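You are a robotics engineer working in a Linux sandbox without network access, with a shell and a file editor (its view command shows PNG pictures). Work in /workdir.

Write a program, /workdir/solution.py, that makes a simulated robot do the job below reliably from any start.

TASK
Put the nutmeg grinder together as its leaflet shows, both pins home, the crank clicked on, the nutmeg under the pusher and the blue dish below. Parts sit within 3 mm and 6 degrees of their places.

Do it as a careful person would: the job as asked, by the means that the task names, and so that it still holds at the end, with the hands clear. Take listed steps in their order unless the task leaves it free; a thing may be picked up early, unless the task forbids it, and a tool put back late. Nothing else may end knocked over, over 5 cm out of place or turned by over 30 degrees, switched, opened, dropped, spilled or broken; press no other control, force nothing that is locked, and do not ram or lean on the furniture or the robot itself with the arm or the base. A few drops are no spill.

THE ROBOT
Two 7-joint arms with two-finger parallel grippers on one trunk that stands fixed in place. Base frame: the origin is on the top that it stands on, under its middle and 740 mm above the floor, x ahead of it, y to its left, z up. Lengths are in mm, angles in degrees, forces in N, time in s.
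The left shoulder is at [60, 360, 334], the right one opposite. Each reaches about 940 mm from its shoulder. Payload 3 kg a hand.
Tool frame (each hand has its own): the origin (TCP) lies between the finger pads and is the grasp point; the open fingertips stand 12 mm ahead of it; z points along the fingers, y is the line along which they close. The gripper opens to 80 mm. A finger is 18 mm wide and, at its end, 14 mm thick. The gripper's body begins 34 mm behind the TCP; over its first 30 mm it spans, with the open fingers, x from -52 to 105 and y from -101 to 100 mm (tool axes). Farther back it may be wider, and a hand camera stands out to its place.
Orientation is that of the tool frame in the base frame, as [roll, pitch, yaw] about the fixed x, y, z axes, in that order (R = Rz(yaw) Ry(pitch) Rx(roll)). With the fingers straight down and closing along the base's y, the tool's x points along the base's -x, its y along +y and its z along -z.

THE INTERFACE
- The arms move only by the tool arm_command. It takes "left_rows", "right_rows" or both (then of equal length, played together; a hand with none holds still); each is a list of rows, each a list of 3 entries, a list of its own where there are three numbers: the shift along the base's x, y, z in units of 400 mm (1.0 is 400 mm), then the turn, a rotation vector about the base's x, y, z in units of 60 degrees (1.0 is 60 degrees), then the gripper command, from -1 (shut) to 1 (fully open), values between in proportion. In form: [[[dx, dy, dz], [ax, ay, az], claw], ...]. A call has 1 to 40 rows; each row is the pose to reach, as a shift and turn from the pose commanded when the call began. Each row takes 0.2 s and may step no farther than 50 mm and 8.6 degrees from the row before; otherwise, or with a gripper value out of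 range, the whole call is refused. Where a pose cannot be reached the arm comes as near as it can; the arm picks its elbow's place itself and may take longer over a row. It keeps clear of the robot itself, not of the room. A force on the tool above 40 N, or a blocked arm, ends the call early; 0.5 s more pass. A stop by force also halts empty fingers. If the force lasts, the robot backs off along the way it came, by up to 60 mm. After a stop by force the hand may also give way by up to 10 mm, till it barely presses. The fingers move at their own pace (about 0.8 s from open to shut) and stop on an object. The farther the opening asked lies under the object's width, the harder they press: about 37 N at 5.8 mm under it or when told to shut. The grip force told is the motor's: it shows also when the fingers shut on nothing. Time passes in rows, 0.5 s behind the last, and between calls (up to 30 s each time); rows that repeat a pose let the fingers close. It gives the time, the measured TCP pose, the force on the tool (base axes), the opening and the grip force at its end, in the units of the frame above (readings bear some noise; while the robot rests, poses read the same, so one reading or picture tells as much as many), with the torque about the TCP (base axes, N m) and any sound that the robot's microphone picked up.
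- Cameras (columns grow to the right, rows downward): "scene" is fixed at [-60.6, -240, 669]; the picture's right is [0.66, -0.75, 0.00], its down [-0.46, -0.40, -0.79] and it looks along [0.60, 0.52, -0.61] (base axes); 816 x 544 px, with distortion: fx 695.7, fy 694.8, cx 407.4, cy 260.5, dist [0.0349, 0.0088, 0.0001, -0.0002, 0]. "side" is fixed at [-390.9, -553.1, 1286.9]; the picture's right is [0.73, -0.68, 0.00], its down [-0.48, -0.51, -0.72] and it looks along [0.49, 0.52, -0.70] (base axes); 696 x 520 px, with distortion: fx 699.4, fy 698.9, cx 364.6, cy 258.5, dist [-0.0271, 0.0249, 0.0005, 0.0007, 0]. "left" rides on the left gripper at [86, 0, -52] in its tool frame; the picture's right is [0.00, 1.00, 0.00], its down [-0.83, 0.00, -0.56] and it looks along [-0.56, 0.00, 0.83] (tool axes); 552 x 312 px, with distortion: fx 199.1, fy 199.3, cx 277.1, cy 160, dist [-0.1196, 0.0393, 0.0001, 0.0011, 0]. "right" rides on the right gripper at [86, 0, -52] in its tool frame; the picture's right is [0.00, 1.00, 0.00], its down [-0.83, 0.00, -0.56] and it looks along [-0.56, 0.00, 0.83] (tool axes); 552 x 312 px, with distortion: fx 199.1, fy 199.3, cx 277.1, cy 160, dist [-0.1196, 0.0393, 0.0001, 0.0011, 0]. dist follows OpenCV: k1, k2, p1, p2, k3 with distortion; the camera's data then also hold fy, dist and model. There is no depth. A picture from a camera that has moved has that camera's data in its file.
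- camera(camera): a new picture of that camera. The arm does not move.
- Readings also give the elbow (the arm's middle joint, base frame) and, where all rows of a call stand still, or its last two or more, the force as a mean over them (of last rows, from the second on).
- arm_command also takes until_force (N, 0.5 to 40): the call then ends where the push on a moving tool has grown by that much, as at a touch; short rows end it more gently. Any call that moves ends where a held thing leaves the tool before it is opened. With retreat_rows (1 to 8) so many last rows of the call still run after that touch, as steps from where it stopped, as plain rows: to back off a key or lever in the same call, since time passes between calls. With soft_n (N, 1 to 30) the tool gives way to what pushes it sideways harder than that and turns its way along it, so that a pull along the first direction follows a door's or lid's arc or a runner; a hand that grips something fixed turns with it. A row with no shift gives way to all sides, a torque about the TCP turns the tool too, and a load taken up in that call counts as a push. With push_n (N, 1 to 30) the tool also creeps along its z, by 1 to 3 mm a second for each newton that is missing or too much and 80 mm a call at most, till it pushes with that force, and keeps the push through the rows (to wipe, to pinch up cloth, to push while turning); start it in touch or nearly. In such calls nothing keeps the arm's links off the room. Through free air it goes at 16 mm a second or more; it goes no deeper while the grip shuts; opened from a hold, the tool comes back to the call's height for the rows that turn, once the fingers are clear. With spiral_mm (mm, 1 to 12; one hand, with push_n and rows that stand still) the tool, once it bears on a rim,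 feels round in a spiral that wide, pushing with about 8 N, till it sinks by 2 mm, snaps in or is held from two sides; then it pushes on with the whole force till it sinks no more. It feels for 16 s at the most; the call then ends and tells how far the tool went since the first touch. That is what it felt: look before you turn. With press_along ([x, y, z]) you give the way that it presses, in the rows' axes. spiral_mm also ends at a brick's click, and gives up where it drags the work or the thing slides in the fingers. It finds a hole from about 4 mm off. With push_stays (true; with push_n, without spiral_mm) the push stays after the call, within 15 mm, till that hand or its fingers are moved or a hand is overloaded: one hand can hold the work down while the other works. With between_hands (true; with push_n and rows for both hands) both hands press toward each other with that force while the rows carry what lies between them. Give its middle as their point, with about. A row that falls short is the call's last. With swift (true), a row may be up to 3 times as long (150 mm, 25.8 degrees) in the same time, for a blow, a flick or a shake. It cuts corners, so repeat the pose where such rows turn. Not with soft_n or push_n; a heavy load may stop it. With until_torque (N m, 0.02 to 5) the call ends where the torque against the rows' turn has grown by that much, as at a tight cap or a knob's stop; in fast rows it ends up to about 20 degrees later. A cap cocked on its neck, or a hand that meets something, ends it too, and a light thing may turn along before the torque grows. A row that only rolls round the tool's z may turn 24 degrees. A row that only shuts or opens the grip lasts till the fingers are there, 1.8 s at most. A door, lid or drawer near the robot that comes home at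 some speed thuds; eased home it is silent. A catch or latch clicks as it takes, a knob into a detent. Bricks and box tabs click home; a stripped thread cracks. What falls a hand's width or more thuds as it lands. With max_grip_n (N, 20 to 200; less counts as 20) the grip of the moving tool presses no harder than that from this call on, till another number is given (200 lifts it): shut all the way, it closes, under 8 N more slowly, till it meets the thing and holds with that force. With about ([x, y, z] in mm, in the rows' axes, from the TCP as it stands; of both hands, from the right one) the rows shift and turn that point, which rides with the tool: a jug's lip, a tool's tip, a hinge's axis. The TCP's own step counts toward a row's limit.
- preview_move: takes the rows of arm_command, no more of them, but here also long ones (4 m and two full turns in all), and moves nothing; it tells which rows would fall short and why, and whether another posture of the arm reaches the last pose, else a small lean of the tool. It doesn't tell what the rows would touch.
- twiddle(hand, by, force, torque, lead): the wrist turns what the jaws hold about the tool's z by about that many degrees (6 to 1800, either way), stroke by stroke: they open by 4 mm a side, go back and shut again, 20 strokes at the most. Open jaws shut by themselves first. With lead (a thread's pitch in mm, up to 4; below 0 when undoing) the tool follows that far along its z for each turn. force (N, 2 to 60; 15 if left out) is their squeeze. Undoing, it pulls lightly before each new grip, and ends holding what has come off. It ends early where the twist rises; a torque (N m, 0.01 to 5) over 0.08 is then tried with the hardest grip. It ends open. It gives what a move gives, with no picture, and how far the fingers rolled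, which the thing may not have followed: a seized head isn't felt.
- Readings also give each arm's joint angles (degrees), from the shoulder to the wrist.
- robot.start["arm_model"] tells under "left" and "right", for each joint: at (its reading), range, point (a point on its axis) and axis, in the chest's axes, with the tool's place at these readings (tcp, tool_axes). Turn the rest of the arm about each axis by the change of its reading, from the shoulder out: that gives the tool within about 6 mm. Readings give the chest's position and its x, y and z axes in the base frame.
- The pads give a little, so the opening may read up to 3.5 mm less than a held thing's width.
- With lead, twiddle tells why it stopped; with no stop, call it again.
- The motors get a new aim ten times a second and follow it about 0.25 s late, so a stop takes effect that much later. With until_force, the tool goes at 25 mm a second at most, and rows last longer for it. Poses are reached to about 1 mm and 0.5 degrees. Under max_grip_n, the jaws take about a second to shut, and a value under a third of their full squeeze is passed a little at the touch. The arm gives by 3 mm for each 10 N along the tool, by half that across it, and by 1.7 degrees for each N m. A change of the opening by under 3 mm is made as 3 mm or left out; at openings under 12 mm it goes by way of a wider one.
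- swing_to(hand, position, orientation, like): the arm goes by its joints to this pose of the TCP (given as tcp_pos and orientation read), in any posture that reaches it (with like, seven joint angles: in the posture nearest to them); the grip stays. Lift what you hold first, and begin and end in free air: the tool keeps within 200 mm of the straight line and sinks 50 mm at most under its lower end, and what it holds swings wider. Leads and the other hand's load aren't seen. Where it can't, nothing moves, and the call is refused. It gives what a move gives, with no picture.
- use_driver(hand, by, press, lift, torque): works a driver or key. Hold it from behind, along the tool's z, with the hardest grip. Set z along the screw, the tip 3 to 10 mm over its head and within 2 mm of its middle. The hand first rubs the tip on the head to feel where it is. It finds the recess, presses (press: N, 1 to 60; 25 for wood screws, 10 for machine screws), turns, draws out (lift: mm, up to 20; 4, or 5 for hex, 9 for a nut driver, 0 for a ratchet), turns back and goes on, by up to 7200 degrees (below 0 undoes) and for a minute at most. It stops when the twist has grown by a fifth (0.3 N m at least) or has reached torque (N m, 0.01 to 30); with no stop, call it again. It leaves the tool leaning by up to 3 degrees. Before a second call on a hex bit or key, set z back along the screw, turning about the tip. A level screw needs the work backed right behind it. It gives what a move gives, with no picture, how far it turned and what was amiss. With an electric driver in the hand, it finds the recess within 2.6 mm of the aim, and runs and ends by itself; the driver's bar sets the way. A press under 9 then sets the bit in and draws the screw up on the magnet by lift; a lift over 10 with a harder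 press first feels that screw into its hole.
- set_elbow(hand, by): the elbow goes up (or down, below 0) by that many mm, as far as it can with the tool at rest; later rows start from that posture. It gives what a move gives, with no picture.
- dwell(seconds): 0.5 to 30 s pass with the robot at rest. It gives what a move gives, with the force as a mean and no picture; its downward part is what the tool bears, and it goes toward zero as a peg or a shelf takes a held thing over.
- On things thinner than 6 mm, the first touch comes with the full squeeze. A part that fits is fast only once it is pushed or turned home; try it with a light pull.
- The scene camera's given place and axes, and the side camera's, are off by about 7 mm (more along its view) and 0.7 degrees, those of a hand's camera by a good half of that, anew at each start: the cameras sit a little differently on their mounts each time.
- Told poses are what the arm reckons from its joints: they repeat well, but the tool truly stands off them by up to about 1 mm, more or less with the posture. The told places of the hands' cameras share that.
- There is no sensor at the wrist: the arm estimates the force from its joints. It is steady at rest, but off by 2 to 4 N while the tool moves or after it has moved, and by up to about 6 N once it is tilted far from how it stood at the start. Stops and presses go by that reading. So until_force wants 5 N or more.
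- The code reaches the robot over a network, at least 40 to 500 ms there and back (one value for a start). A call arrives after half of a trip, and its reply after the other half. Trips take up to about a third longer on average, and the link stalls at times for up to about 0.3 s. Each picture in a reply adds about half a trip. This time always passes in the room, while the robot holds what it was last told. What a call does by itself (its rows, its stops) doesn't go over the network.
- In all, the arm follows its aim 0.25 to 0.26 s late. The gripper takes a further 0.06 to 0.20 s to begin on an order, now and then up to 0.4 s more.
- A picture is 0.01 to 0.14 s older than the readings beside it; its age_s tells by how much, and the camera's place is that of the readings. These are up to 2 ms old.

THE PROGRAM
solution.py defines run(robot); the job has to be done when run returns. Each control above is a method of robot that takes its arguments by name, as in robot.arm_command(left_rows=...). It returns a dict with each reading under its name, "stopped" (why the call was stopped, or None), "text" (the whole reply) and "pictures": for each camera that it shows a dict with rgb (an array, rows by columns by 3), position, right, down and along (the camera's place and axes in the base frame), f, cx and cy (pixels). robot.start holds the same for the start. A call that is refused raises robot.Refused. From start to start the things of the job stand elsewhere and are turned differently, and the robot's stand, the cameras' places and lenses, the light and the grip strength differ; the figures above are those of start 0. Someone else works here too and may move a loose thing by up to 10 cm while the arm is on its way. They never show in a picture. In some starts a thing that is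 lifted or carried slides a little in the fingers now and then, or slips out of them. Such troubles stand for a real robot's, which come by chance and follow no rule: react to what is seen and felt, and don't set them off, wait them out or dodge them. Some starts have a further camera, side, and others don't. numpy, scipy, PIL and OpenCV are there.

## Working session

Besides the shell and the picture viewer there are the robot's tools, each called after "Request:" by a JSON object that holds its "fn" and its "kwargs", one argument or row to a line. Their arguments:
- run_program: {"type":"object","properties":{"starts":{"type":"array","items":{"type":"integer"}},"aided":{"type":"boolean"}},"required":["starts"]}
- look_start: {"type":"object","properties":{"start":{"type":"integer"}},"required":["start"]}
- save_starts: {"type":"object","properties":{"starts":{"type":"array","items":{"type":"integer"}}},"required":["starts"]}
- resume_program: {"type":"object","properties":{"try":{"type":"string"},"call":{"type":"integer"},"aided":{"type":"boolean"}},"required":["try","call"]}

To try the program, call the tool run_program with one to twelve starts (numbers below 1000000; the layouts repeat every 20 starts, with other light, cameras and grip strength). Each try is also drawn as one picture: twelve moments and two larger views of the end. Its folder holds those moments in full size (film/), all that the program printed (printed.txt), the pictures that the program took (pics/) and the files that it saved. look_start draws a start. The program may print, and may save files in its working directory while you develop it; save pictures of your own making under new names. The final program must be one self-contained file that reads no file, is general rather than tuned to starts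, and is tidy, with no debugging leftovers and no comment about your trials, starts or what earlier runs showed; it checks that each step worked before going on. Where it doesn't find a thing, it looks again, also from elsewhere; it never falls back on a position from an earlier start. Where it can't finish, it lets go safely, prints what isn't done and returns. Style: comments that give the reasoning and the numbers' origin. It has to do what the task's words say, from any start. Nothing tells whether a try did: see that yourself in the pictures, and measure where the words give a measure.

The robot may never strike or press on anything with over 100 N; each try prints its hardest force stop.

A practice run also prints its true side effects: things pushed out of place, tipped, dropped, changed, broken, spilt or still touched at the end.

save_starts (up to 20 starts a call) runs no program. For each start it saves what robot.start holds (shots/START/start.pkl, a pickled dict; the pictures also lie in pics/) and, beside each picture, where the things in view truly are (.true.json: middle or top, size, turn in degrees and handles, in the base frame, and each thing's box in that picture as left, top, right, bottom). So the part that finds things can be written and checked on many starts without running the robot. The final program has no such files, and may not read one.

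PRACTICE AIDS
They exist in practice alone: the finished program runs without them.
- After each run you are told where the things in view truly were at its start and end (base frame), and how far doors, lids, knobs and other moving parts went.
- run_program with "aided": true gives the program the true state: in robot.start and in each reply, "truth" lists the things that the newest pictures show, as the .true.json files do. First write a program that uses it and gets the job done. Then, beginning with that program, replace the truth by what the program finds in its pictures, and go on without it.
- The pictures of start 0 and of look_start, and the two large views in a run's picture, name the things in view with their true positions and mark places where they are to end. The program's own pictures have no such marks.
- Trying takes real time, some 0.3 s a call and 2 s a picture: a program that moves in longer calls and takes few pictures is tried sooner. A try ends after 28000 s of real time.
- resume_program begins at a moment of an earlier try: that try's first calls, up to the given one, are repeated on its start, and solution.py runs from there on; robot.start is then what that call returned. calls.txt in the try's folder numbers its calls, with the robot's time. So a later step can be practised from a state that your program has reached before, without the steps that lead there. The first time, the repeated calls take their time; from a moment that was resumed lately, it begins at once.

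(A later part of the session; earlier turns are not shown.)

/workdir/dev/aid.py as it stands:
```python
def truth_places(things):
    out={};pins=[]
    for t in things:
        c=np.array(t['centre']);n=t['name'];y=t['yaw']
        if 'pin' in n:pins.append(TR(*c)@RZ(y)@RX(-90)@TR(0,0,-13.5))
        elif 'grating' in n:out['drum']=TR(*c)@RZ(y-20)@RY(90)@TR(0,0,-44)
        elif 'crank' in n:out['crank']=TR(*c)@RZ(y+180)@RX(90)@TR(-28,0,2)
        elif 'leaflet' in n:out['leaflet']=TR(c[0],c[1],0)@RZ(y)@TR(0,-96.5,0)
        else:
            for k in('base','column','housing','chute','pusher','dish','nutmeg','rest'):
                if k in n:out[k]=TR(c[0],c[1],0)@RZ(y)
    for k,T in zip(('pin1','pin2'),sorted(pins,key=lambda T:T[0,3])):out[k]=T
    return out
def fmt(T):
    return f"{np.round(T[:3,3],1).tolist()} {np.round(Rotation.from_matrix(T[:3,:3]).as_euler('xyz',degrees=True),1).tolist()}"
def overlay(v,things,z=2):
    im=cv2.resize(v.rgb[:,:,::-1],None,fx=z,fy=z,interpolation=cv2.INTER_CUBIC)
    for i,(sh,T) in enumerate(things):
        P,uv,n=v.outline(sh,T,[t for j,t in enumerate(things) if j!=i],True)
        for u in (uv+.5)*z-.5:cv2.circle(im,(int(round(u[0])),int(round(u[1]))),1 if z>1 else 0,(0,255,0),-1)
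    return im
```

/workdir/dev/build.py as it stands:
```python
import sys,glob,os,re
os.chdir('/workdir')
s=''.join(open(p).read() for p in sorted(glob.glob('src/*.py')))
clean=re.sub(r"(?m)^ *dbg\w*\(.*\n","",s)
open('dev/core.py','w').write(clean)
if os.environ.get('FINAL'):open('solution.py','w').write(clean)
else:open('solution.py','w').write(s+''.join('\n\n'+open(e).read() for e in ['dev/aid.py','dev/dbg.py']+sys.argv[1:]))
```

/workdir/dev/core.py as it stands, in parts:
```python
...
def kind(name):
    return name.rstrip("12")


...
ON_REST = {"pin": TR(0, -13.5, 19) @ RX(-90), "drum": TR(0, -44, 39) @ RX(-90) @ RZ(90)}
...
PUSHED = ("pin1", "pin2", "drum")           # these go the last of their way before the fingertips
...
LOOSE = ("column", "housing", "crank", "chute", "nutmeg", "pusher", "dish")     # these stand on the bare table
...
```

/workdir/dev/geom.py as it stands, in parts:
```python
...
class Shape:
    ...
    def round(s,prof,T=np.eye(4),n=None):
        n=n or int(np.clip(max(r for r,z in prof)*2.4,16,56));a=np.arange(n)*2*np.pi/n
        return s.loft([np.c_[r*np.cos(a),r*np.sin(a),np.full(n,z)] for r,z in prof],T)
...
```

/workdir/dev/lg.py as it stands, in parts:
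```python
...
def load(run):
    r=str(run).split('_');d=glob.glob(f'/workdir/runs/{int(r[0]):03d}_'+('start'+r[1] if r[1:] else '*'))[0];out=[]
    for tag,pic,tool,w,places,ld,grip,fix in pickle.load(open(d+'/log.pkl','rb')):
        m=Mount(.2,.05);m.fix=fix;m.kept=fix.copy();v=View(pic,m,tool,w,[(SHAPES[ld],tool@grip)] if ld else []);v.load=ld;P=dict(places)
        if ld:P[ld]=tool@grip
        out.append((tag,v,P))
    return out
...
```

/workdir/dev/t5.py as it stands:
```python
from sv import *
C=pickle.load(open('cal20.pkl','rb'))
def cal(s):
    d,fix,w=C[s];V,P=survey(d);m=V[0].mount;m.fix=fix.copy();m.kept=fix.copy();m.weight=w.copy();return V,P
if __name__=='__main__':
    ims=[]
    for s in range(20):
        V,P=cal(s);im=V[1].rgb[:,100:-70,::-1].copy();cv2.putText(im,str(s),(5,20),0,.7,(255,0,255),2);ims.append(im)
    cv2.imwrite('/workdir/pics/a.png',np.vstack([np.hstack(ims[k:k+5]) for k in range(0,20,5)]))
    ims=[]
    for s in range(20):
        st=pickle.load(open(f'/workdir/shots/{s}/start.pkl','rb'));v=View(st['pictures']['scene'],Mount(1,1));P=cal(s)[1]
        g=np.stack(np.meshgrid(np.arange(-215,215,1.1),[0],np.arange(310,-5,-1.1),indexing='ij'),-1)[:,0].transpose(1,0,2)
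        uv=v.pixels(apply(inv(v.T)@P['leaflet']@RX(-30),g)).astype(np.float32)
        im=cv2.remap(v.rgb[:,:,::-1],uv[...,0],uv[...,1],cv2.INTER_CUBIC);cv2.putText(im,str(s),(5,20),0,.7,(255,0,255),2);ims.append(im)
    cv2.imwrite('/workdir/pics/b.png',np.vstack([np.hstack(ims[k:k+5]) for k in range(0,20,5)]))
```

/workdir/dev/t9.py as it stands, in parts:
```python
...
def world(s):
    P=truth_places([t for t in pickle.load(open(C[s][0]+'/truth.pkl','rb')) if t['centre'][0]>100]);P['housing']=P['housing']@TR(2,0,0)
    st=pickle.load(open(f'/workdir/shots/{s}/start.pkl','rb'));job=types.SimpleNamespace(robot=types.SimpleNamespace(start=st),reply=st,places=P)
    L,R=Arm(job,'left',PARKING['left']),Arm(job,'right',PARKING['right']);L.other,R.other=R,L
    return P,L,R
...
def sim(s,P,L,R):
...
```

```bash
cd /workdir; cat dev/t90.py | head -60; sed -n 1680,1725p bak/final_081.py; ls runs/080_start102 runs/076_start124
```

```text
from t9 import *
import core_old
CASES={**pickle.load(open('carry1.pkl','rb')),**pickle.load(open('carry2.pkl','rb'))}
def setup(s,n):
    st,p=CASES[s,n];_,L,R=world(s);arm=L if p.arm=='left' else R
    T=shifted(p.lying@p.grasp,UP*LIFT)
    def put(a,T):
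        q=a.chain.solve(T)[0][0];r=a.job.reply
        r[a.hand+'_tcp_pos']=T[:3,3];r[a.hand+'_orientation']=Rotation.from_matrix(T[:3,:3]).as_euler('xyz',degrees=True);r[a.hand+'_joint angles']=q
    put(arm.other,arm.other.parking);put(arm,T);arm.job.reply[arm.hand+'_width']=p.width
    arm.load,arm.grip=p.name,inv(p.grasp);arm.job.places={**st,p.name:T@arm.grip}
    T=shifted(p.goal.pose@p.grasp,entry(p.goal));H=shifted(T,UP*SLIDE)
    return arm,H if arm.can_be_at(H) else T
if __name__=='__main__':
  tot=np.zeros((2,2))
  for s in map(int,sys.argv[1:]):
    o=[f'{s}'];corner=table_corner(CASES[s,'column'][0])
    for n in SEATS:
        if (s,n) not in CASES:continue
        a,T=setup(s,n);res=[]
        for f in (core_old.Arm,Arm):
            a.ways=f.ways.__get__(a);t=time.time();q=f.way_to(a,T);t=time.time()-t
            if q is None:res.append((999,0,0));continue
            P=(a.chain.frames(q)[3]@a.grip)[:,:3,3];room=np.maximum([716-P[:,0],P[:,1]-corner[1]+35],0)
            h=np.exp(-room/np.maximum(.6*P[:,2],5)).sum(0)[1:]@np.linalg.norm(np.diff(P,axis=0),axis=1)
            res.append((round(h),len(q),round(t,1)))
        tot+=np.array(res)[:,:2]
        if max(res[0][0],res[1][0])>60 or res[1][2]>3:o.append(f'{n}{"R"*(a.hand=="right")} {res[0][0]}->{res[1][0]} ({res[1][2]}s)')
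    print('  '.join(o),flush=True)
  print(tot)
    poses = poses[has_air(name, poses, places)]
    rated = np.array([rate_holds(arms[0], name, T, places)[0] for T in poses])
    onward = np.max([rate_holds(arms[0], name, T, places, taking=False)[0] for T in goals], 0)
    for _ in range(2):
        worth = np.minimum(rated, onward).max(1)
        plan = next(plan_shifts(arms, name, poses[np.argsort(-worth)[:(worth > 0).sum()]], places), None)
        if plan:
            return plan
        onward = np.minimum(rated, worth[:, None]).max(0)
    return None


def plan_site(arms, places):
    """Where the base should stand, or None if it may stay. Drum and crank come from its two ends and the pins
    from its front, so the leaflet is best behind it. Parts off the rest can be cleared away, at a cost."""
    loose = [*LOOSE, *(name for name in PUSHED if abs(places[name][2, 3] - ON_REST[kind(name)][2, 3]) > 0.5)]
    base, front, bare = places["base"], yaw_of(places["leaflet"]), without(places, loose)
    sites = table_spots("base", places, front + np.arange(-45, 46, 15), 20)
    sites = sites[has_air("base", sites, bare)]
    costs = (ONE_MOVE * (1 + sum(~has_air("base", sites, {name: places[name]}) for name in loose))
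             + [gap(T, base)[0] / 100 + abs(wrap(yaw_of(T) - front)) / 30 for T in sites])
    best, least = None, UNDOABLE
    for tries, (cost, T) in enumerate([(0.0, base)] + sorted(zip(costs, sites), key=lambda site: site[0])):
        if cost >= least - 1 or (tries > 60 and least < UNDOABLE):
            break
        cost += lack(arms, SEATS, {**bare, "base": T}, least - cost)
        if cost < least and (T is base or plan_shift(arms, "base", T, bare)):
            covered = [name for name in loose if not has_air("base", T, {name: places[name]})[0]]
            cost += lack(arms, SEATS, {**without(places, covered), "base": T}, least - cost, ONE_MOVE)
            if cost < least:
                best, least = None if T is base else T, cost
    return best


def blockers(doable, places, loose):
    """The fewest loose parts that must go elsewhere for something to become doable; None if that won't do."""
    gone = list(loose)
    if not doable(without(places, gone)):
        return None
    for name in loose:
        if doable(without(places, set(gone) - {name})):
            gone.remove(name)
    return gone


def plan_aside(arms, doable, places, steps, site):
runs/076_start124:
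calls.txt
dbg.txt
film
film.png
log.pkl
pics
printed.txt
solution.py
states.pkl

runs/080_start102:
calls.txt
dbg.txt
film
film.png
log.pkl
pics
printed.txt
solution.py
states.pkl
```

```bash
cd /workdir; sed -n 1895,2130p bak/final_081.py
```

```text
        self.clicked = False        # whether the crank was heard to snap on
        self.arms = self.left, self.right = [Arm(self, hand, PARKING[hand]) for hand in ("left", "right")]
        self.left.other, self.right.other = self.right, self.left

    def call(self, control, **arguments):
        reply = getattr(self.robot, control)(**arguments)
        if "left_tcp_pos" in reply:     # a picture comes without readings
            self.reply = reply
        self.clicked = self.clicked or "snap" in reply["text"] or "click" in reply["text"]
        return reply

    # Looking ---------------------------------------------------------------

    def survey(self, aside=0):
        """Pictures of the whole table; `aside` gives other places to look from."""
        views = []
        for x, y, heading in SURVEY:
            T = lean(heading + 20 * aside, 34)
            T[:3, 3] = np.array([x + 40 * aside, y - 30 * abs(aside), 350]) - (T @ CAMERA)[:3, 3]
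            views += self.left.look_from([shifted(T, UP * higher) for higher in (0, 50, 100)])
        if not views:
            raise Trouble("the left arm finds no way to look at the table")
        return views

    def look_at(self, arm, point, heading, slope, reach):
        arm.other.park()
        return arm.look_from(plan_views(arm, self.places, point, heading, slope, reach))

    def calibrate(self, views, reaches):
        """Fits all known things and the cameras' mounts to each other."""
        bodies = {name: resting(name, T, 3, 3) for name, T in self.places.items() if name != "leaflet"}
        for mount in {view.mount for view in views}:
            mount.forget()
        fit(list(bodies.values()), views, reaches, learn=True)
        self.places.update({name: body.T for name, body in bodies.items()})
        return {name: body.score for name, body in bodies.items()}

    def find_laid_out(self, names, slices, least):
        """Notes those of the things that show as they were laid out. Base and leaflet are too big to be mistaken."""
        for name in names:
            bodies = [] if name in self.places else candidates(name, slices, self.places, first_pose(name))
            if bodies and bodies[0].score > (least if name in SEATS else min(least, LIKELY)):
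                self.places[name] = bodies[0].T

    def find_mount(self, views):
        """Things of a clear colour are found though the camera is unsure, and tell how it sits. One that sits far off
        leads a fit to wrong edges, so it is also tried up to twice its usual errors away, till two things fit well or
        one very well. Tells whether they did."""
        for shift in sorted(product((0, -8, 8), (0, -8, 8), (0, -12, 12)), key=lambda shift: np.hypot(*shift[:2])):
            self.left.mount.suppose(shift)
            self.find_laid_out(("base", "dish", "chute"), Slices(views, *TABLE, 3.5), ABSENT)
            good = {name: score for name, score in self.calibrate(views, (10, 10, 6, 6, 3)).items() if score > SURE}
            self.places = {name: self.places[name] for name in good if sum(good.values()) > SURE + 0.1}
            if self.places:
                return True
        return False

    def find_others(self, views, aside):
        slices = Slices(views, *TABLE, 1.5)
        self.find_laid_out(LYING, slices, SURE)
        self.calibrate(views, (6, 3))
        # The hand goes down for a closer look only when it knows where the leaflet stands. What the first round has
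        # missed may have been moved, and lie any way.
        for fallen, name in product((False, True)[:1 + bool(aside)], SEATS if "leaflet" in self.places else ()):
            if name not in self.places:
                bodies = candidates(name, slices, self.places, (flat_poses if fallen else first_pose)(name))
                self.locate(name, bodies, dict(self.places), aside, fallen)

    def find_everything(self):
        self.places, self.lost, views = {}, set(), []
        for arm in self.arms:
            arm.mount = Mount()
        for aside in (0, 1, -1):
            views += self.survey(aside)
            if self.places or self.find_mount(views):
                self.find_others(views, aside)
            missing = [name for name in LYING if name not in self.places]
            if not missing:
                break
        else:
            raise Trouble("not found: " + ", ".join(missing))
        self.places["rest"] = rest_under(self.places)
        self.calibrate(views, (3,))
        # Close, slanting pictures tell a camera's shift from its turn; the right camera is measured here too.
        base = self.places["base"][:3, 3] + UP * 20
        for heading in (60, 170):
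            views += self.look_at(self.left, base, heading, 55, 170)
        self.calibrate(views, (3,))
        for nearer, heading, slope, reach in ((90, 0, 90, 300), (0, 40, 55, 190), (0, 130, 60, 190)):
            views += self.look_at(self.right, base - [0, nearer, 0], heading, slope, reach)
            self.calibrate(views, (12, 6, 3) if reach == 300 else (6, 3))
        # Pictures from before and after a thing was moved don't belong in one fit.
        for view in views:
            self.watch(view)
        if "base" in self.lost:
            raise Trouble("the base has moved between the pictures")

    def watch(self, view):
        """Notes the things on the table that should show in a picture, but don't."""
        for name in {"base", *self.steps_left()} - {self.left.load, self.right.load} - self.faint:
            _, uv, across = view.outline(SHAPES[name], self.places[name], others(self.places, name))
            enough = {"nutmeg": 15, "base": 120}.get(name, 50)
            if len(uv) > enough and view.match(uv, across, 3, 1.5)[1].mean() < ABSENT:
                self.lost.add(name)

    def look_round(self, aside=0):
        """Looks whether all things are where they were, and searches for those that are not."""
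        views = self.survey(aside)
        for name in {"base", *self.steps_left()} - {self.left.load, self.right.load}:
            body = self.grinder(3) if name == "base" else resting(name, self.places[name], 3, 4)
            fit([body], views, (3,), others(self.places, *(self.built if name == "base" else [name])))
            if body.score < LIKELY:
                self.lost.add(name)
                continue
            if name in self.lost:
                self.lost.remove(name)
                self.faint.add(name)
            self.relocate(name, body.T)
        for more in (0, 1, -1):
            if self.lost:
                views += self.survey(aside + more) if more else []
                self.search(views, aside + more, bool(more))
        if self.lost:
            raise Trouble("not found: " + ", ".join(sorted(self.lost)))

    def search(self, views, aside, thorough):
        """Looks for the lost things on the table. The part whose turn it is may also have fallen into its seat."""
        slices = Slices(views, *TABLE, 1.5)
        for name in sorted(self.lost):
            known = without(self.places, [*self.lost, *(self.built if name == "base" else [])])
            bodies = candidates(name, slices, known, flat_poses(name))
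            bodies += candidates(name, slices, known, leaning_poses(name), 4)[:8] if thorough else []
            if self.locate(name, sorted(bodies, key=lambda body: -body.score), known, aside):
                self.lost.remove(name)
            elif [name] == self.steps_left()[:1] and np.hypot(*(self.seat(name) - self.places[name])[:2, 3]) < 50:
                self.lost.remove(name)
                self.built.append(name)
                last, self.places[name] = self.places[name], self.seat(name)
                try:
                    self.inspect(name, self.left, least=LIKELY)
                except Trouble:
                    self.places[name] = last

    def locate(self, name, bodies, known, aside, fallen=True):
        """Looks from three sides at the places where a part seemed to be from afar, and under that where it was
        lost, till it shows well near one of them. Notes its pose and tells whether it did."""
        before, tried = dict(self.places), []
        spots = [body.T for body in bodies if body.score > 0.25]
        if name in self.lost:
            last = pose(middle_of(name, self.places[name]) * [1, 1, 0]) @ LYING[name][0][0]
            spots.insert(int(bool(bodies) and bodies[0].score > LIKELY), last)
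        while spots and len(tried) < 4:
            T = spots.pop(0)
            point = middle_of(name, T)
            if any(np.linalg.norm(point - other) < 40 for other in tried):
                continue
            tried.append(point)
            self.relocate(name, T)      # so that the hand keeps clear of it
            views = [view for heading, slope in ((160, 55), (90, 70), (20, 55))
                     for view in self.look_at(self.left, point, heading + 25 * aside, slope, 200)]
            body = views and recognised(name, Slices(views, point[:2] - 120, point[:2] + 120, 1.5), known, fallen)
            if body and np.linalg.norm(middle_of(name, body.T) - point) < 50:
                self.relocate(name, body.T)
                return True
            spots = [body.T] + spots if body else spots
        self.places = before
        return False

    def relocate(self, name, T):
        """Notes a part's new pose; what is built on it goes along."""
        poses = {name: T}
        for other in self.built[1:]:
            if SEATS[other].taker in poses:
                poses[other] = T @ inv(self.places[name]) @ self.places[other]
        self.places.update(poses)

    def grinder(self, mm):
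        base = self.places["base"]
        return Body([(name, inv(base) @ self.places[name]) for name in self.built], base, (mm, mm, 0, 0, 0, 0.75 * mm))

    def see_grinder(self, views):
        """Corrects the place of the grinder as a whole, if enough of it shows."""
        body = self.grinder(2)
        fit([body], views, (4, 2), others(self.places, *self.built))
        if body.points > 120:
            if body.score < ABSENT:
                self.lost.add("base")
                raise Trouble("the grinder is not where it was")
            self.relocate("base", body.T)

    def see_part(self, name, views, mm, degrees, along=0.0):
        """Corrects the pose of a part on the grinder, where the joints' play lets it lean. `along` is how far
        it may be from there on the way in. Tells how well it was seen."""
        T, way, screens = self.places[name], self.way_in(name), others(self.places, name)
        axes = inv(T) @ pose(middle_of(name, T), self.places["base"][:3, :3])
        sigma = np.maximum([mm, mm, 0.4], np.abs(way @ (T @ axes)[:3, :3]) * along)
        starts = [T] + [shifted(self.seat(name), -way * short) for short in range(0, 29, 4) if name in PUSHED]
        if name == "drum":      # far out, it tips over the lip of the housing's mouth, as its 3 mm of play allow
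            lip = self.places["housing"] @ TR(24.8, 0, AXLE_Z - 23.5)
            starts += [lip @ RY(np.degrees(3 / (50 - short))) @ inv(lip) @ shifted(self.seat(name), -way * short)
                       for short in range(24, 40, 4)]
        bodies = [Body([(name, EYE4)], S, (*sigma, degrees, degrees, degrees), axes) for S in starts]
        if name == "crank":     # friction stops its swing up to some 15 degrees from plumb
            bodies = [Body([(name, EYE4)], T @ RZ(a), (mm, mm, along, degrees, degrees, 6))
                      for a in (0, 7, -7, 14, -14, 21, -21)]
        for body in bodies:
            fit([body], views, (2 * max(mm, along) + 1, 2), screens)
        # Where the pictures leave it open, the part is taken to be where the hand has left it.
        body = max(bodies, key=lambda body: body.score + 0.07 * (body is bodies[0] and name in PUSHED))
        if body.points < (12 if name == "nutmeg" else 35):
            return 0.0
        # Edges between faces of one strong colour hardly show from close by, but the colour does. The drum's
        # holes offer edges for any outline, so in the chute only the nutmeg's colour counts.
        colour = painted(name, body.T, views, screens)
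        by_edges = body.score - {"nutmeg": 1, "drum": 0.2 * (1 - colour)}.get(name, 0)
        score = max(by_edges, SURE * colour * (len(views) > 1))
        if score > ABSENT:
            self.relocate(name, body.T)
        return score

    def way_in(self, name):
        return self.places[SEATS[name].taker][:3, :3] @ SEATS[name].way

    def see_load(self, arm, view):
        """Corrects how the part lies in the fingers, and notes whether it has slid there.

        The hand's own camera hardly tells how far away the part is, so the fit keeps close to the pose in
        which it was taken. A slide shows in that its edges leave the pixels where they last were; the
        changing background alone spoils up to a third of them."""
        arm.check_load()
        if arm.marks and len(arm.marks[0]) > 10:
            offset, weight = view.match(*arm.marks, 0, 0.7)
            stayed = ((np.abs(offset) < 0.6) & (weight > 0.15)).mean()
            arm.slid = bool(arm.slid or stayed < 0.5)
        screens = others(self.places, arm.load)
        body = Body([(arm.load, EYE4)], arm.taken, (0.5, 0.3, 0.5, 0.5, 0.4, 0.5), inv(arm.taken), held=True)
```

```bash
cd /workdir; python3 dev/build.py; cp bak/final_079.py solution.py; cd dev; export OMP_NUM_THREADS=1 OPENBLAS_NUM_THREADS=1; sed -n 1,40p t9.py; cat > t95.py <<'E'
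from t9 import *
import glob
for d in sorted(glob.glob('../runs/076_start*'))+['../runs/080_start102']:
    try: S=pickle.load(open(d+'/states.pkl','rb'))
    except Exception as e: print(d,e); continue
    print(d,type(S),len(S))
    break
print(S[0] if isinstance(S,list) else list(S)[:5])
E
python3 t95.py | cut -c1-600 | head -30
```

```text
from t5 import *
import time,types
def world(s):
    P=truth_places([t for t in pickle.load(open(C[s][0]+'/truth.pkl','rb')) if t['centre'][0]>100]);P['housing']=P['housing']@TR(2,0,0)
    st=pickle.load(open(f'/workdir/shots/{s}/start.pkl','rb'));job=types.SimpleNamespace(robot=types.SimpleNamespace(start=st),reply=st,places=P)
    L,R=Arm(job,'left',PARKING['left']),Arm(job,'right',PARKING['right']);L.other,R.other=R,L
    return P,L,R
def desc(p):
    if not p:return 'NONE'
    T=p.goal.pose@p.grasp;t=np.degrees(np.arccos(-T[2,2].clip(-1,1)))
    return "R"*(p.arm.hand=="right")+f"{p.margin:.0f}/t{t:.0f}"+(f"/s{p.goal.short}" if p.goal.cost and p.goal.short else'')
def sim(s,P,L,R):
    t=time.time();A=(L,R);S=plan_site(A,P);o=[f'{s} {time.time()-t:.0f}s base {P["base"][:2,3].round()} {yaw_of(P["base"]):.0f}']
    def fix(doable,site,tag):
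        for r in RESORTS:
            for a in A:a.daring,a.swivels=r
            if fix1(doable,site,tag):return True
    def fix1(doable,site,tag):
        for _ in range(5):
            if doable(P):return True
            t=time.time();p=plan_aside(A,doable,P,list(SEATS),site);o.append(f'[{tag}: {p and p.name} {desc(p)} {p and p.goal.pose[:2,3].round()} {time.time()-t:.0f}s]')
            if not p:return False
            P[p.name]=p.goal.pose
    if S is not None and fix(lambda P:plan_shift(A,'base',S,P),S,'base'):
        o.append(f'-> {S[:2,3].round()} {yaw_of(S):.0f} {desc(plan_shift(A,"base",S,P))}');P['base']=S
    for n in SEATS:fix(lambda P:lack(A,[n],P)<UNDOABLE,P['base'],n)
    for n in SEATS:
        st=built_up_to(n,P)
        for k,r in enumerate(RESORTS):
            for a in A:a.daring,a.swivels=r
            p=plan_step(A,n,st)
            if p:break
        o.append(n[:4]+' '+desc(p)+'!'*k)
    print(' '.join(o),flush=True)
if __name__=='__main__':
  for s in map(int,sys.argv[1:]):sim(s,*world(s))
../runs/076_start124 <class 'dict'> 664
[1, 2, 3, 4, 5]
```

```bash
cd /workdir/dev; export OMP_NUM_THREADS=1 OPENBLAS_NUM_THREADS=1; cat > t95.py <<'E'
from t9 import *
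import glob
def first(d):
    S=pickle.load(open(d+'/states.pkl','rb'))
    for k in sorted(S):
        st=S[k]
        P=st['places'] if isinstance(st,dict) else st[0]
        if 'rest' in P: return k,P,S
for d in sorted(glob.glob('../runs/076_start*'))+['../runs/080_start102']:
    k,P,S=first(d)
    ks=sorted(S)
    out=[]
    for kk in (k,k+12,k+20):
        if kk in S:
            P=S[kk]['places'] if isinstance(S[kk],dict) else S[kk][0]
            out.append([round(float(P[n][2,3]-ON_REST[kind(n)][2,3]),2) for n in PUSHED if n in P])
    print(d,k,out)
print(PUSHED,LOOSE)
S=pickle.load(open('../runs/080_start102/states.pkl','rb'));P=S[max(S)]['places']
_,L,R=world(2);L.job.places=P
sim(102,P,L,R)
E
timeout 500 python3 t95.py | cut -c1-900 | head -30
```

```text
Traceback (most recent call last):
  File "/workdir/dev/t95.py", line 10, in <module>
    k,P,S=first(d)
          ~~~~~^^^
  File "/workdir/dev/t95.py", line 7, in first
    P=st['places'] if isinstance(st,dict) else st[0]
      ~~^^^^^^^^^^
KeyError: 'places'
```

```bash
cd /workdir/dev; export OMP_NUM_THREADS=1 OPENBLAS_NUM_THREADS=1; python3 - <<'E'
from t9 import *
S=pickle.load(open('../runs/080_start102/states.pkl','rb'));st=S[max(S)]
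print({k:type(v) for k,v in st.items()})
print({k:(list(v) if isinstance(v,dict) else '') for k,v in st.items()})
E
```

```text
{'job': <class 'dict'>, 'arms': <class 'list'>, 'q': <class 'list'>}
{'job': ['places', 'built', 'lost', 'faint', 'tries', 'clicked', 'calls'], 'arms': '', 'q': ''}
```

```bash
cd /workdir/dev; export OMP_NUM_THREADS=1 OPENBLAS_NUM_THREADS=1; sed -i "s/st\['places'\]/st['job']['places']/; s/S\[kk\]\['places'\]/S[kk]['job']['places']/; s/S\[max(S)\]\['places'\]/S[max(S)]['job']['places']/" t95.py; timeout 400 python3 t95.py | cut -c1-900 | head -30
```

```text
../runs/076_start124 24 [[-0.0, 0.0, -0.0], [-0.0, 0.0, -0.0], [-0.0, 0.0, -0.0]]
../runs/076_start125 25 [[-0.0, -0.0, -0.0], [-0.0, -0.0, -0.0], [-0.0, -0.0, -0.0]]
../runs/076_start126 22 [[-0.0, -0.0, -0.0], [-0.0, -0.0, -0.0], [-0.0, -0.0, -0.0]]
../runs/076_start127 21 [[-0.0, -0.0, -0.0], [-0.0, -0.0, -0.0], [-0.0, -0.0, -0.0]]
../runs/076_start128 31 [[0.0, 0.0, -0.0], [0.0, 0.0, -0.0], [0.0, 0.0, -0.0]]
../runs/076_start129 24 [[-0.0, -0.0, -0.0], [-0.0, -0.0, -0.0], [-0.0, -0.0, -0.0]]
../runs/076_start130 19 [[0.0, 0.0, -0.0], [0.0, 0.0, -0.0], [-0.0, 0.0, -0.0]]
../runs/076_start131 19 [[-0.0, -0.0, -0.0], [-0.0, -0.0, -0.0], [-0.0, -0.0, -0.0]]
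../runs/076_start132 20 [[-0.0, -0.0, -0.0], [-0.0, -0.0, -0.0], [-0.0, -0.0, -0.0]]
../runs/076_start133 22 [[0.0, -0.0, -0.0], [0.0, -0.0, -0.0], [0.0, -0.0, -0.0]]
../runs/076_start134 21 [[-0.0, -0.0, -0.0], [-0.0, -0.0, -0.0], [-0.0, -0.0, -0.0]]
../runs/076_start135 21 [[-0.0, -0.0, -0.0], [-0.0, -0.0, -0.0], [-0.0, 0.0, -0.0]]
../runs/080_start102 68 [[-0.0, -0.0, -14.85], [-0.0, -0.0, -14.85], [-0.0, -0.0, -14.85]]
('pin1', 'pin2', 'drum') ('column', 'housing', 'crank', 'chute', 'nutmeg', 'pusher', 'dish')
102 67s base [295. 288.] 119 -> [395. 308.] -0 5/t20 [drum: drum 8/t12 [524. 355.] 3s] colu 8/t60 pin1 6/t50 hous R8/t15 pin2 6/t55/s8 drum 7/t25 cran R8/t23 chut 8/t15 nutm R8/t0 push 5/t5 dish 1/t30
```

```bash
cd /workdir; FINAL=1 python3 dev/build.py; cmp solution.py bak/final_081.py && echo same; python3 dev/lint.py; grep -nE "dbg|truth|open\(|pickle|imwrite|TODO" solution.py
```

```text
same
unused def run
undefined set()
2648 lines; >120: 0 >130: 0
```

Request:
{"fn": "run_program", "kwargs": {
  "starts": [137,138,139,140,141,142,143,144,145,146,147,148]
}}

```text
start 137: the program ran to its end; ended at 1297 s after 700 calls; force stops 0; side effects: none; picture: runs/081_start137/film.png
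truly, at the start (base frame, mm): iron grinder base middle [435.0, 277.0, 20.0], turned -177.0 degrees; square column middle [181.0, 174.0, 40.0], turned -84.0 degrees; lock pin middle [432.0, 116.0, 19.0], turned 0.0 degrees; grinder housing middle [261.0, 324.0, 47.0], turned 165.0 degrees; lock pin middle [482.0, 116.0, 19.0], turned 0.0 degrees; grating drum middle [557.0, 131.0, 39.0], turned -160.0 degrees; feed chute middle [583.0, 226.0, 21.0], turned 178.0 degrees; round nutmeg middle [586.0, 299.0, 11.0], turned 39.0 degrees; wooden pusher middle [634.0, 359.0, 30.0], turned 47.0 degrees; blue catch dish middle [710.0, 179.0, 12.0], turned 138.0 degrees; red grinder crank middle [250.0, 177.0, 14.0], turned -80.0 degrees; grinder leaflet middle [379.0, 529.0, 133.0], turned 1.0 degrees; drum rest middle [497.0, 131.0, 11.0], turned 0.0 degrees
truly, at the end (base frame, mm): iron grinder base middle [433.0, 278.0, 20.0], turned 0.0 degrees; square column middle [399.0, 277.0, 56.0], turned -180.0 degrees; lock pin middle [399.0, 268.0, 29.0], turned -1.0 degrees; grinder housing middle [397.0, 276.0, 119.0], turned 0.0 degrees; lock pin middle [400.0, 267.0, 83.0], turned 1.0 degrees; grating drum middle [398.0, 276.0, 124.0], turned 91.0 degrees; feed chute middle [400.0, 276.0, 175.0], turned 90.0 degrees; round nutmeg middle [399.0, 272.0, 157.0], turned 36.0 degrees; wooden pusher middle [401.0, 277.0, 197.0], turned 0.0 degrees; blue catch dish middle [465.0, 277.0, 23.0], turned 18.0 degrees; red grinder crank middle [346.0, 276.0, 97.0], turned -44.0 degrees
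chute: not where it was: chute

start 138: the program ran to its end; ended at 1089 s after 724 calls; force stops 0; side effects: none; picture: runs/081_start138/film.png
truly, at the start (base frame, mm): iron grinder base middle [346.0, 347.0, 20.0], turned 81.0 degrees; square column middle [215.0, 260.0, 40.0], turned 153.0 degrees; lock pin middle [407.0, 148.0, 19.0], turned -2.0 degrees; grinder housing middle [159.0, 521.0, 47.0], turned -39.0 degrees; lock pin middle [457.0, 146.0, 19.0], turned -2.0 degrees; grating drum middle [532.0, 158.0, 39.0], turned -162.0 degrees; feed chute middle [516.0, 374.0, 21.0], turned 159.0 degrees; round nutmeg middle [540.0, 319.0, 11.0], turned -42.0 degrees; wooden pusher middle [458.0, 330.0, 30.0], turned -71.0 degrees; blue catch dish middle [619.0, 405.0, 12.0], turned 125.0 degrees; red grinder crank middle [301.0, 149.0, 14.0], turned -84.0 degrees; grinder leaflet middle [438.0, 581.0, 133.0], turned 0.0 degrees; drum rest middle [472.0, 160.0, 11.0], turned -2.0 degrees
truly, at the end (base frame, mm): iron grinder base middle [347.0, 346.0, 20.0], turned 15.0 degrees; square column middle [314.0, 337.0, 56.0], turned -165.0 degrees; lock pin middle [316.0, 327.0, 83.0], turned 14.0 degrees; grinder housing middle [312.0, 337.0, 119.0], turned 13.0 degrees; lock pin middle [317.0, 328.0, 29.0], turned 15.0 degrees; grating drum middle [312.0, 336.0, 124.0], turned 104.0 degrees; feed chute middle [314.0, 337.0, 175.0], turned -167.0 degrees; round nutmeg middle [315.0, 341.0, 157.0], turned -55.0 degrees; wooden pusher middle [314.0, 337.0, 197.0], turned 13.0 degrees; blue catch dish middle [379.0, 354.0, 23.0], turned 172.0 degrees; red grinder crank middle [262.0, 324.0, 96.0], turned 89.0 degrees
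drum: the fingers did not get the drum
crank: not where it was: crank

start 139: the program ran to its end; ended at 977 s after 665 calls; force stops 0; side effects: none; picture: runs/081_start139/film.png
truly, at the start (base frame, mm): iron grinder base middle [466.0, 373.0, 20.0], turned 171.0 degrees; square column middle [197.0, 212.0, 40.0], turned -105.0 degrees; lock pin middle [367.0, 199.0, 19.0], turned 2.0 degrees; grinder housing middle [193.0, 450.0, 47.0], turned -167.0 degrees; lock pin middle [417.0, 200.0, 19.0], turned 2.0 degrees; grating drum middle [491.0, 217.0, 39.0], turned -158.0 degrees; feed chute middle [626.0, 477.0, 21.0], turned 170.0 degrees; round nutmeg middle [674.0, 282.0, 11.0], turned -93.0 degrees; wooden pusher middle [601.0, 298.0, 30.0], turned 59.0 degrees; blue catch dish middle [624.0, 389.0, 12.0], turned 85.0 degrees; red grinder crank middle [261.0, 226.0, 14.0], turned -92.0 degrees; grinder leaflet middle [455.0, 611.0, 133.0], turned 0.0 degrees; drum rest middle [431.0, 215.0, 11.0], turned 2.0 degrees
truly, at the end (base frame, mm): iron grinder base middle [446.0, 393.0, 20.0], turned 0.0 degrees; square column middle [412.0, 393.0, 56.0], turned -180.0 degrees; lock pin middle [413.0, 383.0, 83.0], turned 2.0 degrees; grinder housing middle [411.0, 392.0, 119.0], turned 1.0 degrees; lock pin middle [412.0, 383.0, 29.0], turned 1.0 degrees; grating drum middle [410.0, 392.0, 124.0], turned 91.0 degrees; feed chute middle [413.0, 392.0, 175.0], turned 91.0 degrees; round nutmeg middle [414.0, 388.0, 157.0], turned -93.0 degrees; wooden pusher middle [414.0, 392.0, 197.0], turned 1.0 degrees; blue catch dish middle [479.0, 393.0, 23.0], turned 85.0 degrees; red grinder crank middle [359.0, 391.0, 97.0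], turned 53.0 degrees
crank: not where it was: crank

start 140: the program ran to its end; ended at 1098 s after 724 calls; force stops 0; side effects: none; picture: runs/081_start140/film.png
truly, at the start (base frame, mm): iron grinder base middle [438.0, 352.0, 20.0], turned 0.0 degrees; square column middle [305.0, 348.0, 40.0], turned 3.0 degrees; lock pin middle [385.0, 148.0, 19.0], turned 11.0 degrees; grinder housing middle [184.0, 179.0, 47.0], turned -108.0 degrees; lock pin middle [434.0, 157.0, 19.0], turned 11.0 degrees; grating drum middle [505.0, 185.0, 39.0], turned -149.0 degrees; feed chute middle [656.0, 302.0, 21.0], turned 90.0 degrees; round nutmeg middle [228.0, 291.0, 11.0], turned 177.0 degrees; wooden pusher middle [355.0, 443.0, 30.0], turned 177.0 degrees; blue catch dish middle [568.0, 309.0, 12.0], turned -136.0 degrees; red grinder crank middle [265.0, 178.0, 14.0], turned -90.0 degrees; grinder leaflet middle [452.0, 581.0, 133.0], turned 0.0 degrees; drum rest middle [446.0, 174.0, 11.0], turned 11.0 degrees
truly, at the end (base frame, mm): iron grinder base middle [437.0, 354.0, 20.0], turned -2.0 degrees; square column middle [403.0, 354.0, 56.0], turned -1.0 degrees; lock pin middle [403.0, 345.0, 29.0], turned -1.0 degrees; grinder housing middle [402.0, 354.0, 119.0], turned -1.0 degrees; lock pin middle [403.0, 345.0, 83.0], turned -1.0 degrees; grating drum middle [401.0, 354.0, 124.0], turned 89.0 degrees; feed chute middle [403.0, 354.0, 175.0], turned 89.0 degrees; round nutmeg middle [404.0, 358.0, 157.0], turned 176.0 degrees; wooden pusher middle [403.0, 354.0, 197.0], turned 89.0 degrees; blue catch dish middle [471.0, 353.0, 24.0], turned -106.0 degrees; red grinder crank middle [350.0, 355.0, 97.0], turned 35.0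 degrees
making room: the column slipped out of the fingers

start 141: the program ran to its end; ended at 1507 s after 885 calls; force stops 0; side effects: none; picture: runs/081_start141/film.png
truly, at the start (base frame, mm): iron grinder base middle [433.0, 438.0, 20.0], turned -90.0 degrees; square column middle [195.0, 451.0, 40.0], turned -121.0 degrees; lock pin middle [418.0, 267.0, 19.0], turned 0.0 degrees; grinder housing middle [280.0, 418.0, 47.0], turned -80.0 degrees; lock pin middle [468.0, 267.0, 19.0], turned 0.0 degrees; grating drum middle [543.0, 282.0, 39.0], turned -160.0 degrees; feed chute middle [583.0, 497.0, 21.0], turned 6.0 degrees; round nutmeg middle [337.0, 228.0, 11.0], turned -141.0 degrees; wooden pusher middle [563.0, 383.0, 30.0], turned 100.0 degrees; blue catch dish middle [640.0, 418.0, 12.0], turned -56.0 degrees; red grinder crank middle [272.0, 296.0, 14.0], turned -89.0 degrees; grinder leaflet middle [396.0, 647.0, 133.0], turned -2.0 degrees; drum rest middle [483.0, 282.0, 11.0], turned 0.0 degrees
truly, at the end (base frame, mm): iron grinder base middle [432.0, 439.0, 20.0], turned 0.0 degrees; square column middle [398.0, 439.0, 56.0], turned 180.0 degrees; lock pin middle [398.0, 429.0, 83.0], turned 1.0 degrees; grinder housing middle [396.0, 438.0, 119.0], turned 0.0 degrees; lock pin middle [398.0, 430.0, 29.0], turned -1.0 degrees; grating drum middle [396.0, 439.0, 124.0], turned 91.0 degrees; feed chute middle [398.0, 439.0, 175.0], turned 0.0 degrees; wooden pusher middle [397.0, 438.0, 197.0], turned 90.0 degrees; blue catch dish middle [465.0, 438.0, 23.0], turned 152.0 degrees; red grinder crank middle [345.0, 438.0, 96.0], turned -14.0 degrees
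drum: the drum has slid in the fingers
crank: the crank slipped out of the fingers
crank: the crank lay where no hand could take it
crank: the left arm did not get where it was sent (stopped in row 5 (left hand): the arm was blocked (arm near the robot's body); the commanded pose is now the measured one)
chute: the chute has slid in the fingers

start 142: the program ran to its end; ended at 984 s after 651 calls; force stops 0; side effects: none; picture: runs/081_start142/film.png
truly, at the start (base frame, mm): iron grinder base middle [365.0, 346.0, 20.0], turned 139.0 degrees; square column middle [198.0, 375.0, 40.0], turned -179.0 degrees; lock pin middle [412.0, 158.0, 19.0], turned 2.0 degrees; grinder housing middle [173.0, 231.0, 47.0], turned -96.0 degrees; lock pin middle [462.0, 159.0, 19.0], turned 2.0 degrees; grating drum middle [537.0, 176.0, 39.0], turned -158.0 degrees; feed chute middle [638.0, 117.0, 21.0], turned -89.0 degrees; round nutmeg middle [170.0, 134.0, 11.0], turned 114.0 degrees; wooden pusher middle [689.0, 405.0, 30.0], turned -67.0 degrees; blue catch dish middle [618.0, 364.0, 12.0], turned -168.0 degrees; red grinder crank middle [263.0, 152.0, 14.0], turned -89.0 degrees; grinder leaflet middle [451.0, 561.0, 133.0], turned 0.0 degrees; drum rest middle [477.0, 174.0, 11.0], turned 2.0 degrees
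truly, at the end (base frame, mm): iron grinder base middle [386.0, 366.0, 20.0], turned 0.0 degrees; square column middle [352.0, 366.0, 56.0], turned 180.0 degrees; lock pin middle [352.0, 356.0, 83.0], turned 1.0 degrees; grinder housing middle [350.0, 365.0, 119.0], turned 0.0 degrees; lock pin middle [352.0, 357.0, 29.0], turned 0.0 degrees; grating drum middle [350.0, 365.0, 124.0], turned 91.0 degrees; feed chute middle [352.0, 365.0, 175.0], turned -90.0 degrees; round nutmeg middle [353.0, 369.0, 157.0], turned 114.0 degrees; wooden pusher middle [352.0, 364.0, 197.0], turned -180.0 degrees; blue catch dish middle [419.0, 365.0, 23.0], turned -167.0 degrees; red grinder crank middle [299.0, 366.0, 96.0], turned -85.0 degrees

start 143: the program ran to its end; ended at 948 s after 671 calls; force stops 2, the hardest at 40 N; side effects: none; picture: runs/081_start143/film.png
truly, at the start (base frame, mm): iron grinder base middle [379.0, 453.0, 20.0], turned 88.0 degrees; square column middle [250.0, 443.0, 40.0], turned 125.0 degrees; lock pin middle [397.0, 257.0, 19.0], turned 3.0 degrees; grinder housing middle [174.0, 522.0, 47.0], turned -99.0 degrees; lock pin middle [447.0, 259.0, 19.0], turned 3.0 degrees; grating drum middle [522.0, 277.0, 39.0], turned -157.0 degrees; feed chute middle [666.0, 389.0, 21.0], turned 123.0 degrees; round nutmeg middle [635.0, 249.0, 11.0], turned 8.0 degrees; wooden pusher middle [617.0, 483.0, 30.0], turned -121.0 degrees; blue catch dish middle [513.0, 400.0, 12.0], turned -55.0 degrees; red grinder crank middle [265.0, 323.0, 14.0], turned -111.0 degrees; grinder leaflet middle [473.0, 671.0, 133.0], turned 4.0 degrees; drum rest middle [462.0, 274.0, 11.0], turned 3.0 degrees
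truly, at the end (base frame, mm): iron grinder base middle [398.0, 492.0, 20.0], turned 3.0 degrees; square column middle [364.0, 490.0, 56.0], turned 3.0 degrees; lock pin middle [365.0, 481.0, 29.0], turned 3.0 degrees; grinder housing middle [362.0, 490.0, 119.0], turned 3.0 degrees; lock pin middle [365.0, 481.0, 83.0], turned 2.0 degrees; grating drum middle [362.0, 490.0, 124.0], turned 94.0 degrees; feed chute middle [364.0, 490.0, 175.0], turned -177.0 degrees; round nutmeg middle [366.0, 494.0, 157.0], turned -18.0 degrees; wooden pusher middle [363.0, 490.0, 197.0], turned -177.0 degrees; blue catch dish middle [431.0, 493.0, 23.0], turned -82.0 degrees; red grinder crank middle [311.0, 487.0, 96.0], turned 47.0 degrees
drum: the fingers did not get the drum

start 144: the program ran to its end; ended at 1154 s after 621 calls; force stops 0; side effects: none; picture: runs/081_start144/film.png
truly, at the start (base frame, mm): iron grinder base middle [396.0, 313.0, 20.0], turned -4.0 degrees; square column middle [265.0, 282.0, 40.0], turned 33.0 degrees; lock pin middle [427.0, 154.0, 19.0], turned 1.0 degrees; grinder housing middle [192.0, 266.0, 47.0], turned -170.0 degrees; lock pin middle [477.0, 155.0, 19.0], turned 1.0 degrees; grating drum middle [552.0, 170.0, 39.0], turned -159.0 degrees; feed chute middle [526.0, 295.0, 21.0], turned 55.0 degrees; round nutmeg middle [238.0, 149.0, 11.0], turned 119.0 degrees; wooden pusher middle [598.0, 317.0, 30.0], turned -32.0 degrees; blue catch dish middle [682.0, 348.0, 12.0], turned 124.0 degrees; red grinder crank middle [294.0, 184.0, 14.0], turned -87.0 degrees; grinder leaflet middle [445.0, 554.0, 133.0], turned 0.0 degrees; drum rest middle [492.0, 169.0, 11.0], turned 1.0 degrees
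truly, at the end (base frame, mm): iron grinder base middle [396.0, 313.0, 20.0], turned -4.0 degrees; square column middle [362.0, 315.0, 56.0], turned -4.0 degrees; lock pin middle [362.0, 305.0, 83.0], turned -4.0 degrees; grinder housing middle [361.0, 315.0, 119.0], turned -4.0 degrees; lock pin middle [362.0, 306.0, 29.0], turned -5.0 degrees; grating drum middle [360.0, 315.0, 124.0], turned 86.0 degrees; feed chute middle [363.0, 315.0, 175.0], turned -4.0 degrees; round nutmeg middle [364.0, 318.0, 157.0], turned 117.0 degrees; wooden pusher middle [363.0, 314.0, 197.0], turned -94.0 degrees; blue catch dish middle [428.0, 310.0, 23.0], turned 61.0 degrees; red grinder crank middle [309.0, 318.0, 97.0], turned 37.0 degrees

start 145: the program ran to its end; ended at 1064 s after 679 calls; force stops 0; side effects: none; picture: runs/081_start145/film.png
truly, at the start (base frame, mm): iron grinder base middle [465.0, 355.0, 20.0], turned 2.0 degrees; square column middle [209.0, 343.0, 40.0], turned 177.0 degrees; lock pin middle [382.0, 156.0, 19.0], turned -2.0 degrees; grinder housing middle [313.0, 404.0, 47.0], turned -64.0 degrees; lock pin middle [432.0, 155.0, 19.0], turned -2.0 degrees; grating drum middle [507.0, 167.0, 39.0], turned -161.0 degrees; feed chute middle [325.0, 322.0, 21.0], turned 75.0 degrees; round nutmeg middle [532.0, 270.0, 11.0], turned 108.0 degrees; wooden pusher middle [588.0, 416.0, 30.0], turned -3.0 degrees; blue catch dish middle [625.0, 311.0, 12.0], turned -129.0 degrees; red grinder crank middle [246.0, 227.0, 14.0], turned -91.0 degrees; grinder leaflet middle [398.0, 576.0, 133.0], turned 2.0 degrees; drum rest middle [447.0, 169.0, 11.0], turned -2.0 degrees
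truly, at the end (base frame, mm): iron grinder base middle [465.0, 355.0, 20.0], turned 2.0 degrees; square column middle [430.0, 354.0, 56.0], turned 1.0 degrees; lock pin middle [431.0, 344.0, 29.0], turned 1.0 degrees; grinder housing middle [429.0, 354.0, 119.0], turned 1.0 degrees; lock pin middle [431.0, 346.0, 83.0], turned 0.0 degrees; grating drum middle [429.0, 355.0, 124.0], turned 91.0 degrees; feed chute middle [431.0, 355.0, 175.0], turned -89.0 degrees; round nutmeg middle [432.0, 359.0, 157.0], turned 48.0 degrees; wooden pusher middle [432.0, 354.0, 197.0], turned 1.0 degrees; blue catch dish middle [497.0, 357.0, 23.0], turned -127.0 degrees; red grinder crank middle [378.0, 353.0, 97.0], turned 32.0 degrees
column: not where it was: housing

start 146: the program ran to its end; ended at 1329 s after 781 calls; force stops 1, the hardest at 40 N; side effects: none; picture: runs/081_start146/film.png
truly, at the start (base frame, mm): iron grinder base middle [380.0, 332.0, 20.0], turned 173.0 degrees; square column middle [199.0, 280.0, 40.0], turned -41.0 degrees; lock pin middle [432.0, 162.0, 19.0], turned -3.0 degrees; grinder housing middle [234.0, 376.0, 47.0], turned 165.0 degrees; lock pin middle [482.0, 159.0, 19.0], turned -3.0 degrees; grating drum middle [558.0, 170.0, 39.0], turned -162.0 degrees; feed chute middle [400.0, 428.0, 21.0], turned 2.0 degrees; round nutmeg middle [215.0, 134.0, 11.0], turned -159.0 degrees; wooden pusher middle [546.0, 439.0, 30.0], turned 162.0 degrees; blue catch dish middle [577.0, 363.0, 12.0], turned -173.0 degrees; red grinder crank middle [323.0, 151.0, 14.0], turned -101.0 degrees; grinder leaflet middle [468.0, 574.0, 133.0], turned -2.0 degrees; drum rest middle [498.0, 173.0, 11.0], turned -3.0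 degrees
truly, at the end (base frame, mm): iron grinder base middle [421.0, 332.0, 20.0], turned -3.0 degrees; square column middle [387.0, 333.0, 56.0], turned -3.0 degrees; lock pin middle [387.0, 324.0, 29.0], turned -2.0 degrees; grinder housing middle [385.0, 334.0, 119.0], turned -3.0 degrees; lock pin middle [387.0, 325.0, 83.0], turned -2.0 degrees; grating drum middle [385.0, 334.0, 124.0], turned 87.0 degrees; feed chute middle [387.0, 334.0, 175.0], turned -93.0 degrees; round nutmeg middle [388.0, 338.0, 157.0], turned -163.0 degrees; wooden pusher middle [387.0, 333.0, 197.0], turned 87.0 degrees; blue catch dish middle [454.0, 330.0, 23.0], turned -174.0 degrees; red grinder crank middle [333.0, 335.0, 96.0], turned 81.0 degrees
column: the column slipped out of the fingers
pusher: the pusher has slid in the fingers

start 147: the program ran to its end; ended at 940 s after 625 calls; force stops 0; side effects: none; picture: runs/081_start147/film.png
truly, at the start (base frame, mm): iron grinder base middle [425.0, 376.0, 20.0], turned -10.0 degrees; square column middle [271.0, 382.0, 40.0], turned 24.0 degrees; lock pin middle [385.0, 147.0, 19.0], turned -1.0 degrees; grinder housing middle [219.0, 306.0, 47.0], turned -47.0 degrees; lock pin middle [435.0, 146.0, 19.0], turned -1.0 degrees; grating drum middle [510.0, 159.0, 39.0], turned -161.0 degrees; feed chute middle [405.0, 264.0, 21.0], turned 175.0 degrees; round nutmeg middle [330.0, 278.0, 11.0], turned -146.0 degrees; wooden pusher middle [545.0, 280.0, 30.0], turned -38.0 degrees; blue catch dish middle [656.0, 344.0, 12.0], turned 180.0 degrees; red grinder crank middle [243.0, 161.0, 14.0], turned -86.0 degrees; grinder leaflet middle [433.0, 570.0, 133.0], turned 0.0 degrees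; drum rest middle [450.0, 160.0, 11.0], turned -1.0 degrees
truly, at the end (base frame, mm): iron grinder base middle [425.0, 376.0, 20.0], turned -10.0 degrees; square column middle [391.0, 382.0, 56.0], turned -10.0 degrees; lock pin middle [389.0, 373.0, 29.0], turned -11.0 degrees; grinder housing middle [389.0, 382.0, 119.0], turned -10.0 degrees; lock pin middle [390.0, 373.0, 83.0], turned -9.0 degrees; grating drum middle [389.0, 382.0, 124.0], turned 80.0 degrees; feed chute middle [392.0, 382.0, 175.0], turned 170.0 degrees; round nutmeg middle [392.0, 386.0, 157.0], turned -157.0 degrees; wooden pusher middle [392.0, 381.0, 197.0], turned -100.0 degrees; blue catch dish middle [457.0, 370.0, 23.0], turned -160.0 degrees; red grinder crank middle [339.0, 391.0, 96.0], turned 9.0 degrees

start 148: the program ran to its end; ended at 1027 s after 686 calls; force stops 0; side effects: none; picture: runs/081_start148/film.png
truly, at the start (base frame, mm): iron grinder base middle [445.0, 473.0, 20.0], turned -7.0 degrees; square column middle [187.0, 469.0, 40.0], turned -9.0 degrees; lock pin middle [431.0, 242.0, 19.0], turned 1.0 degrees; grinder housing middle [282.0, 468.0, 47.0], turned 119.0 degrees; lock pin middle [481.0, 243.0, 19.0], turned 1.0 degrees; grating drum middle [556.0, 258.0, 39.0], turned -159.0 degrees; feed chute middle [578.0, 431.0, 21.0], turned -79.0 degrees; round nutmeg middle [339.0, 247.0, 11.0], turned 112.0 degrees; wooden pusher middle [600.0, 515.0, 30.0], turned -53.0 degrees; blue catch dish middle [705.0, 342.0, 12.0], turned -61.0 degrees; red grinder crank middle [231.0, 331.0, 14.0], turned -57.0 degrees; grinder leaflet middle [426.0, 673.0, 133.0], turned -3.0 degrees; drum rest middle [496.0, 257.0, 11.0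], turned 1.0 degrees
truly, at the end (base frame, mm): iron grinder base middle [445.0, 473.0, 20.0], turned -7.0 degrees; square column middle [411.0, 477.0, 56.0], turned -8.0 degrees; lock pin middle [410.0, 468.0, 29.0], turned -7.0 degrees; grinder housing middle [409.0, 478.0, 119.0], turned -7.0 degrees; lock pin middle [410.0, 468.0, 83.0], turned -7.0 degrees; grating drum middle [408.0, 478.0, 124.0], turned 84.0 degrees; feed chute middle [411.0, 478.0, 175.0], turned -97.0 degrees; round nutmeg middle [412.0, 481.0, 157.0], turned 42.0 degrees; wooden pusher middle [411.0, 477.0, 198.0], turned 83.0 degrees; blue catch dish middle [477.0, 468.0, 23.0], turned -39.0 degrees; red grinder crank middle [357.0, 485.0, 96.0], turned -92.0 degrees
```

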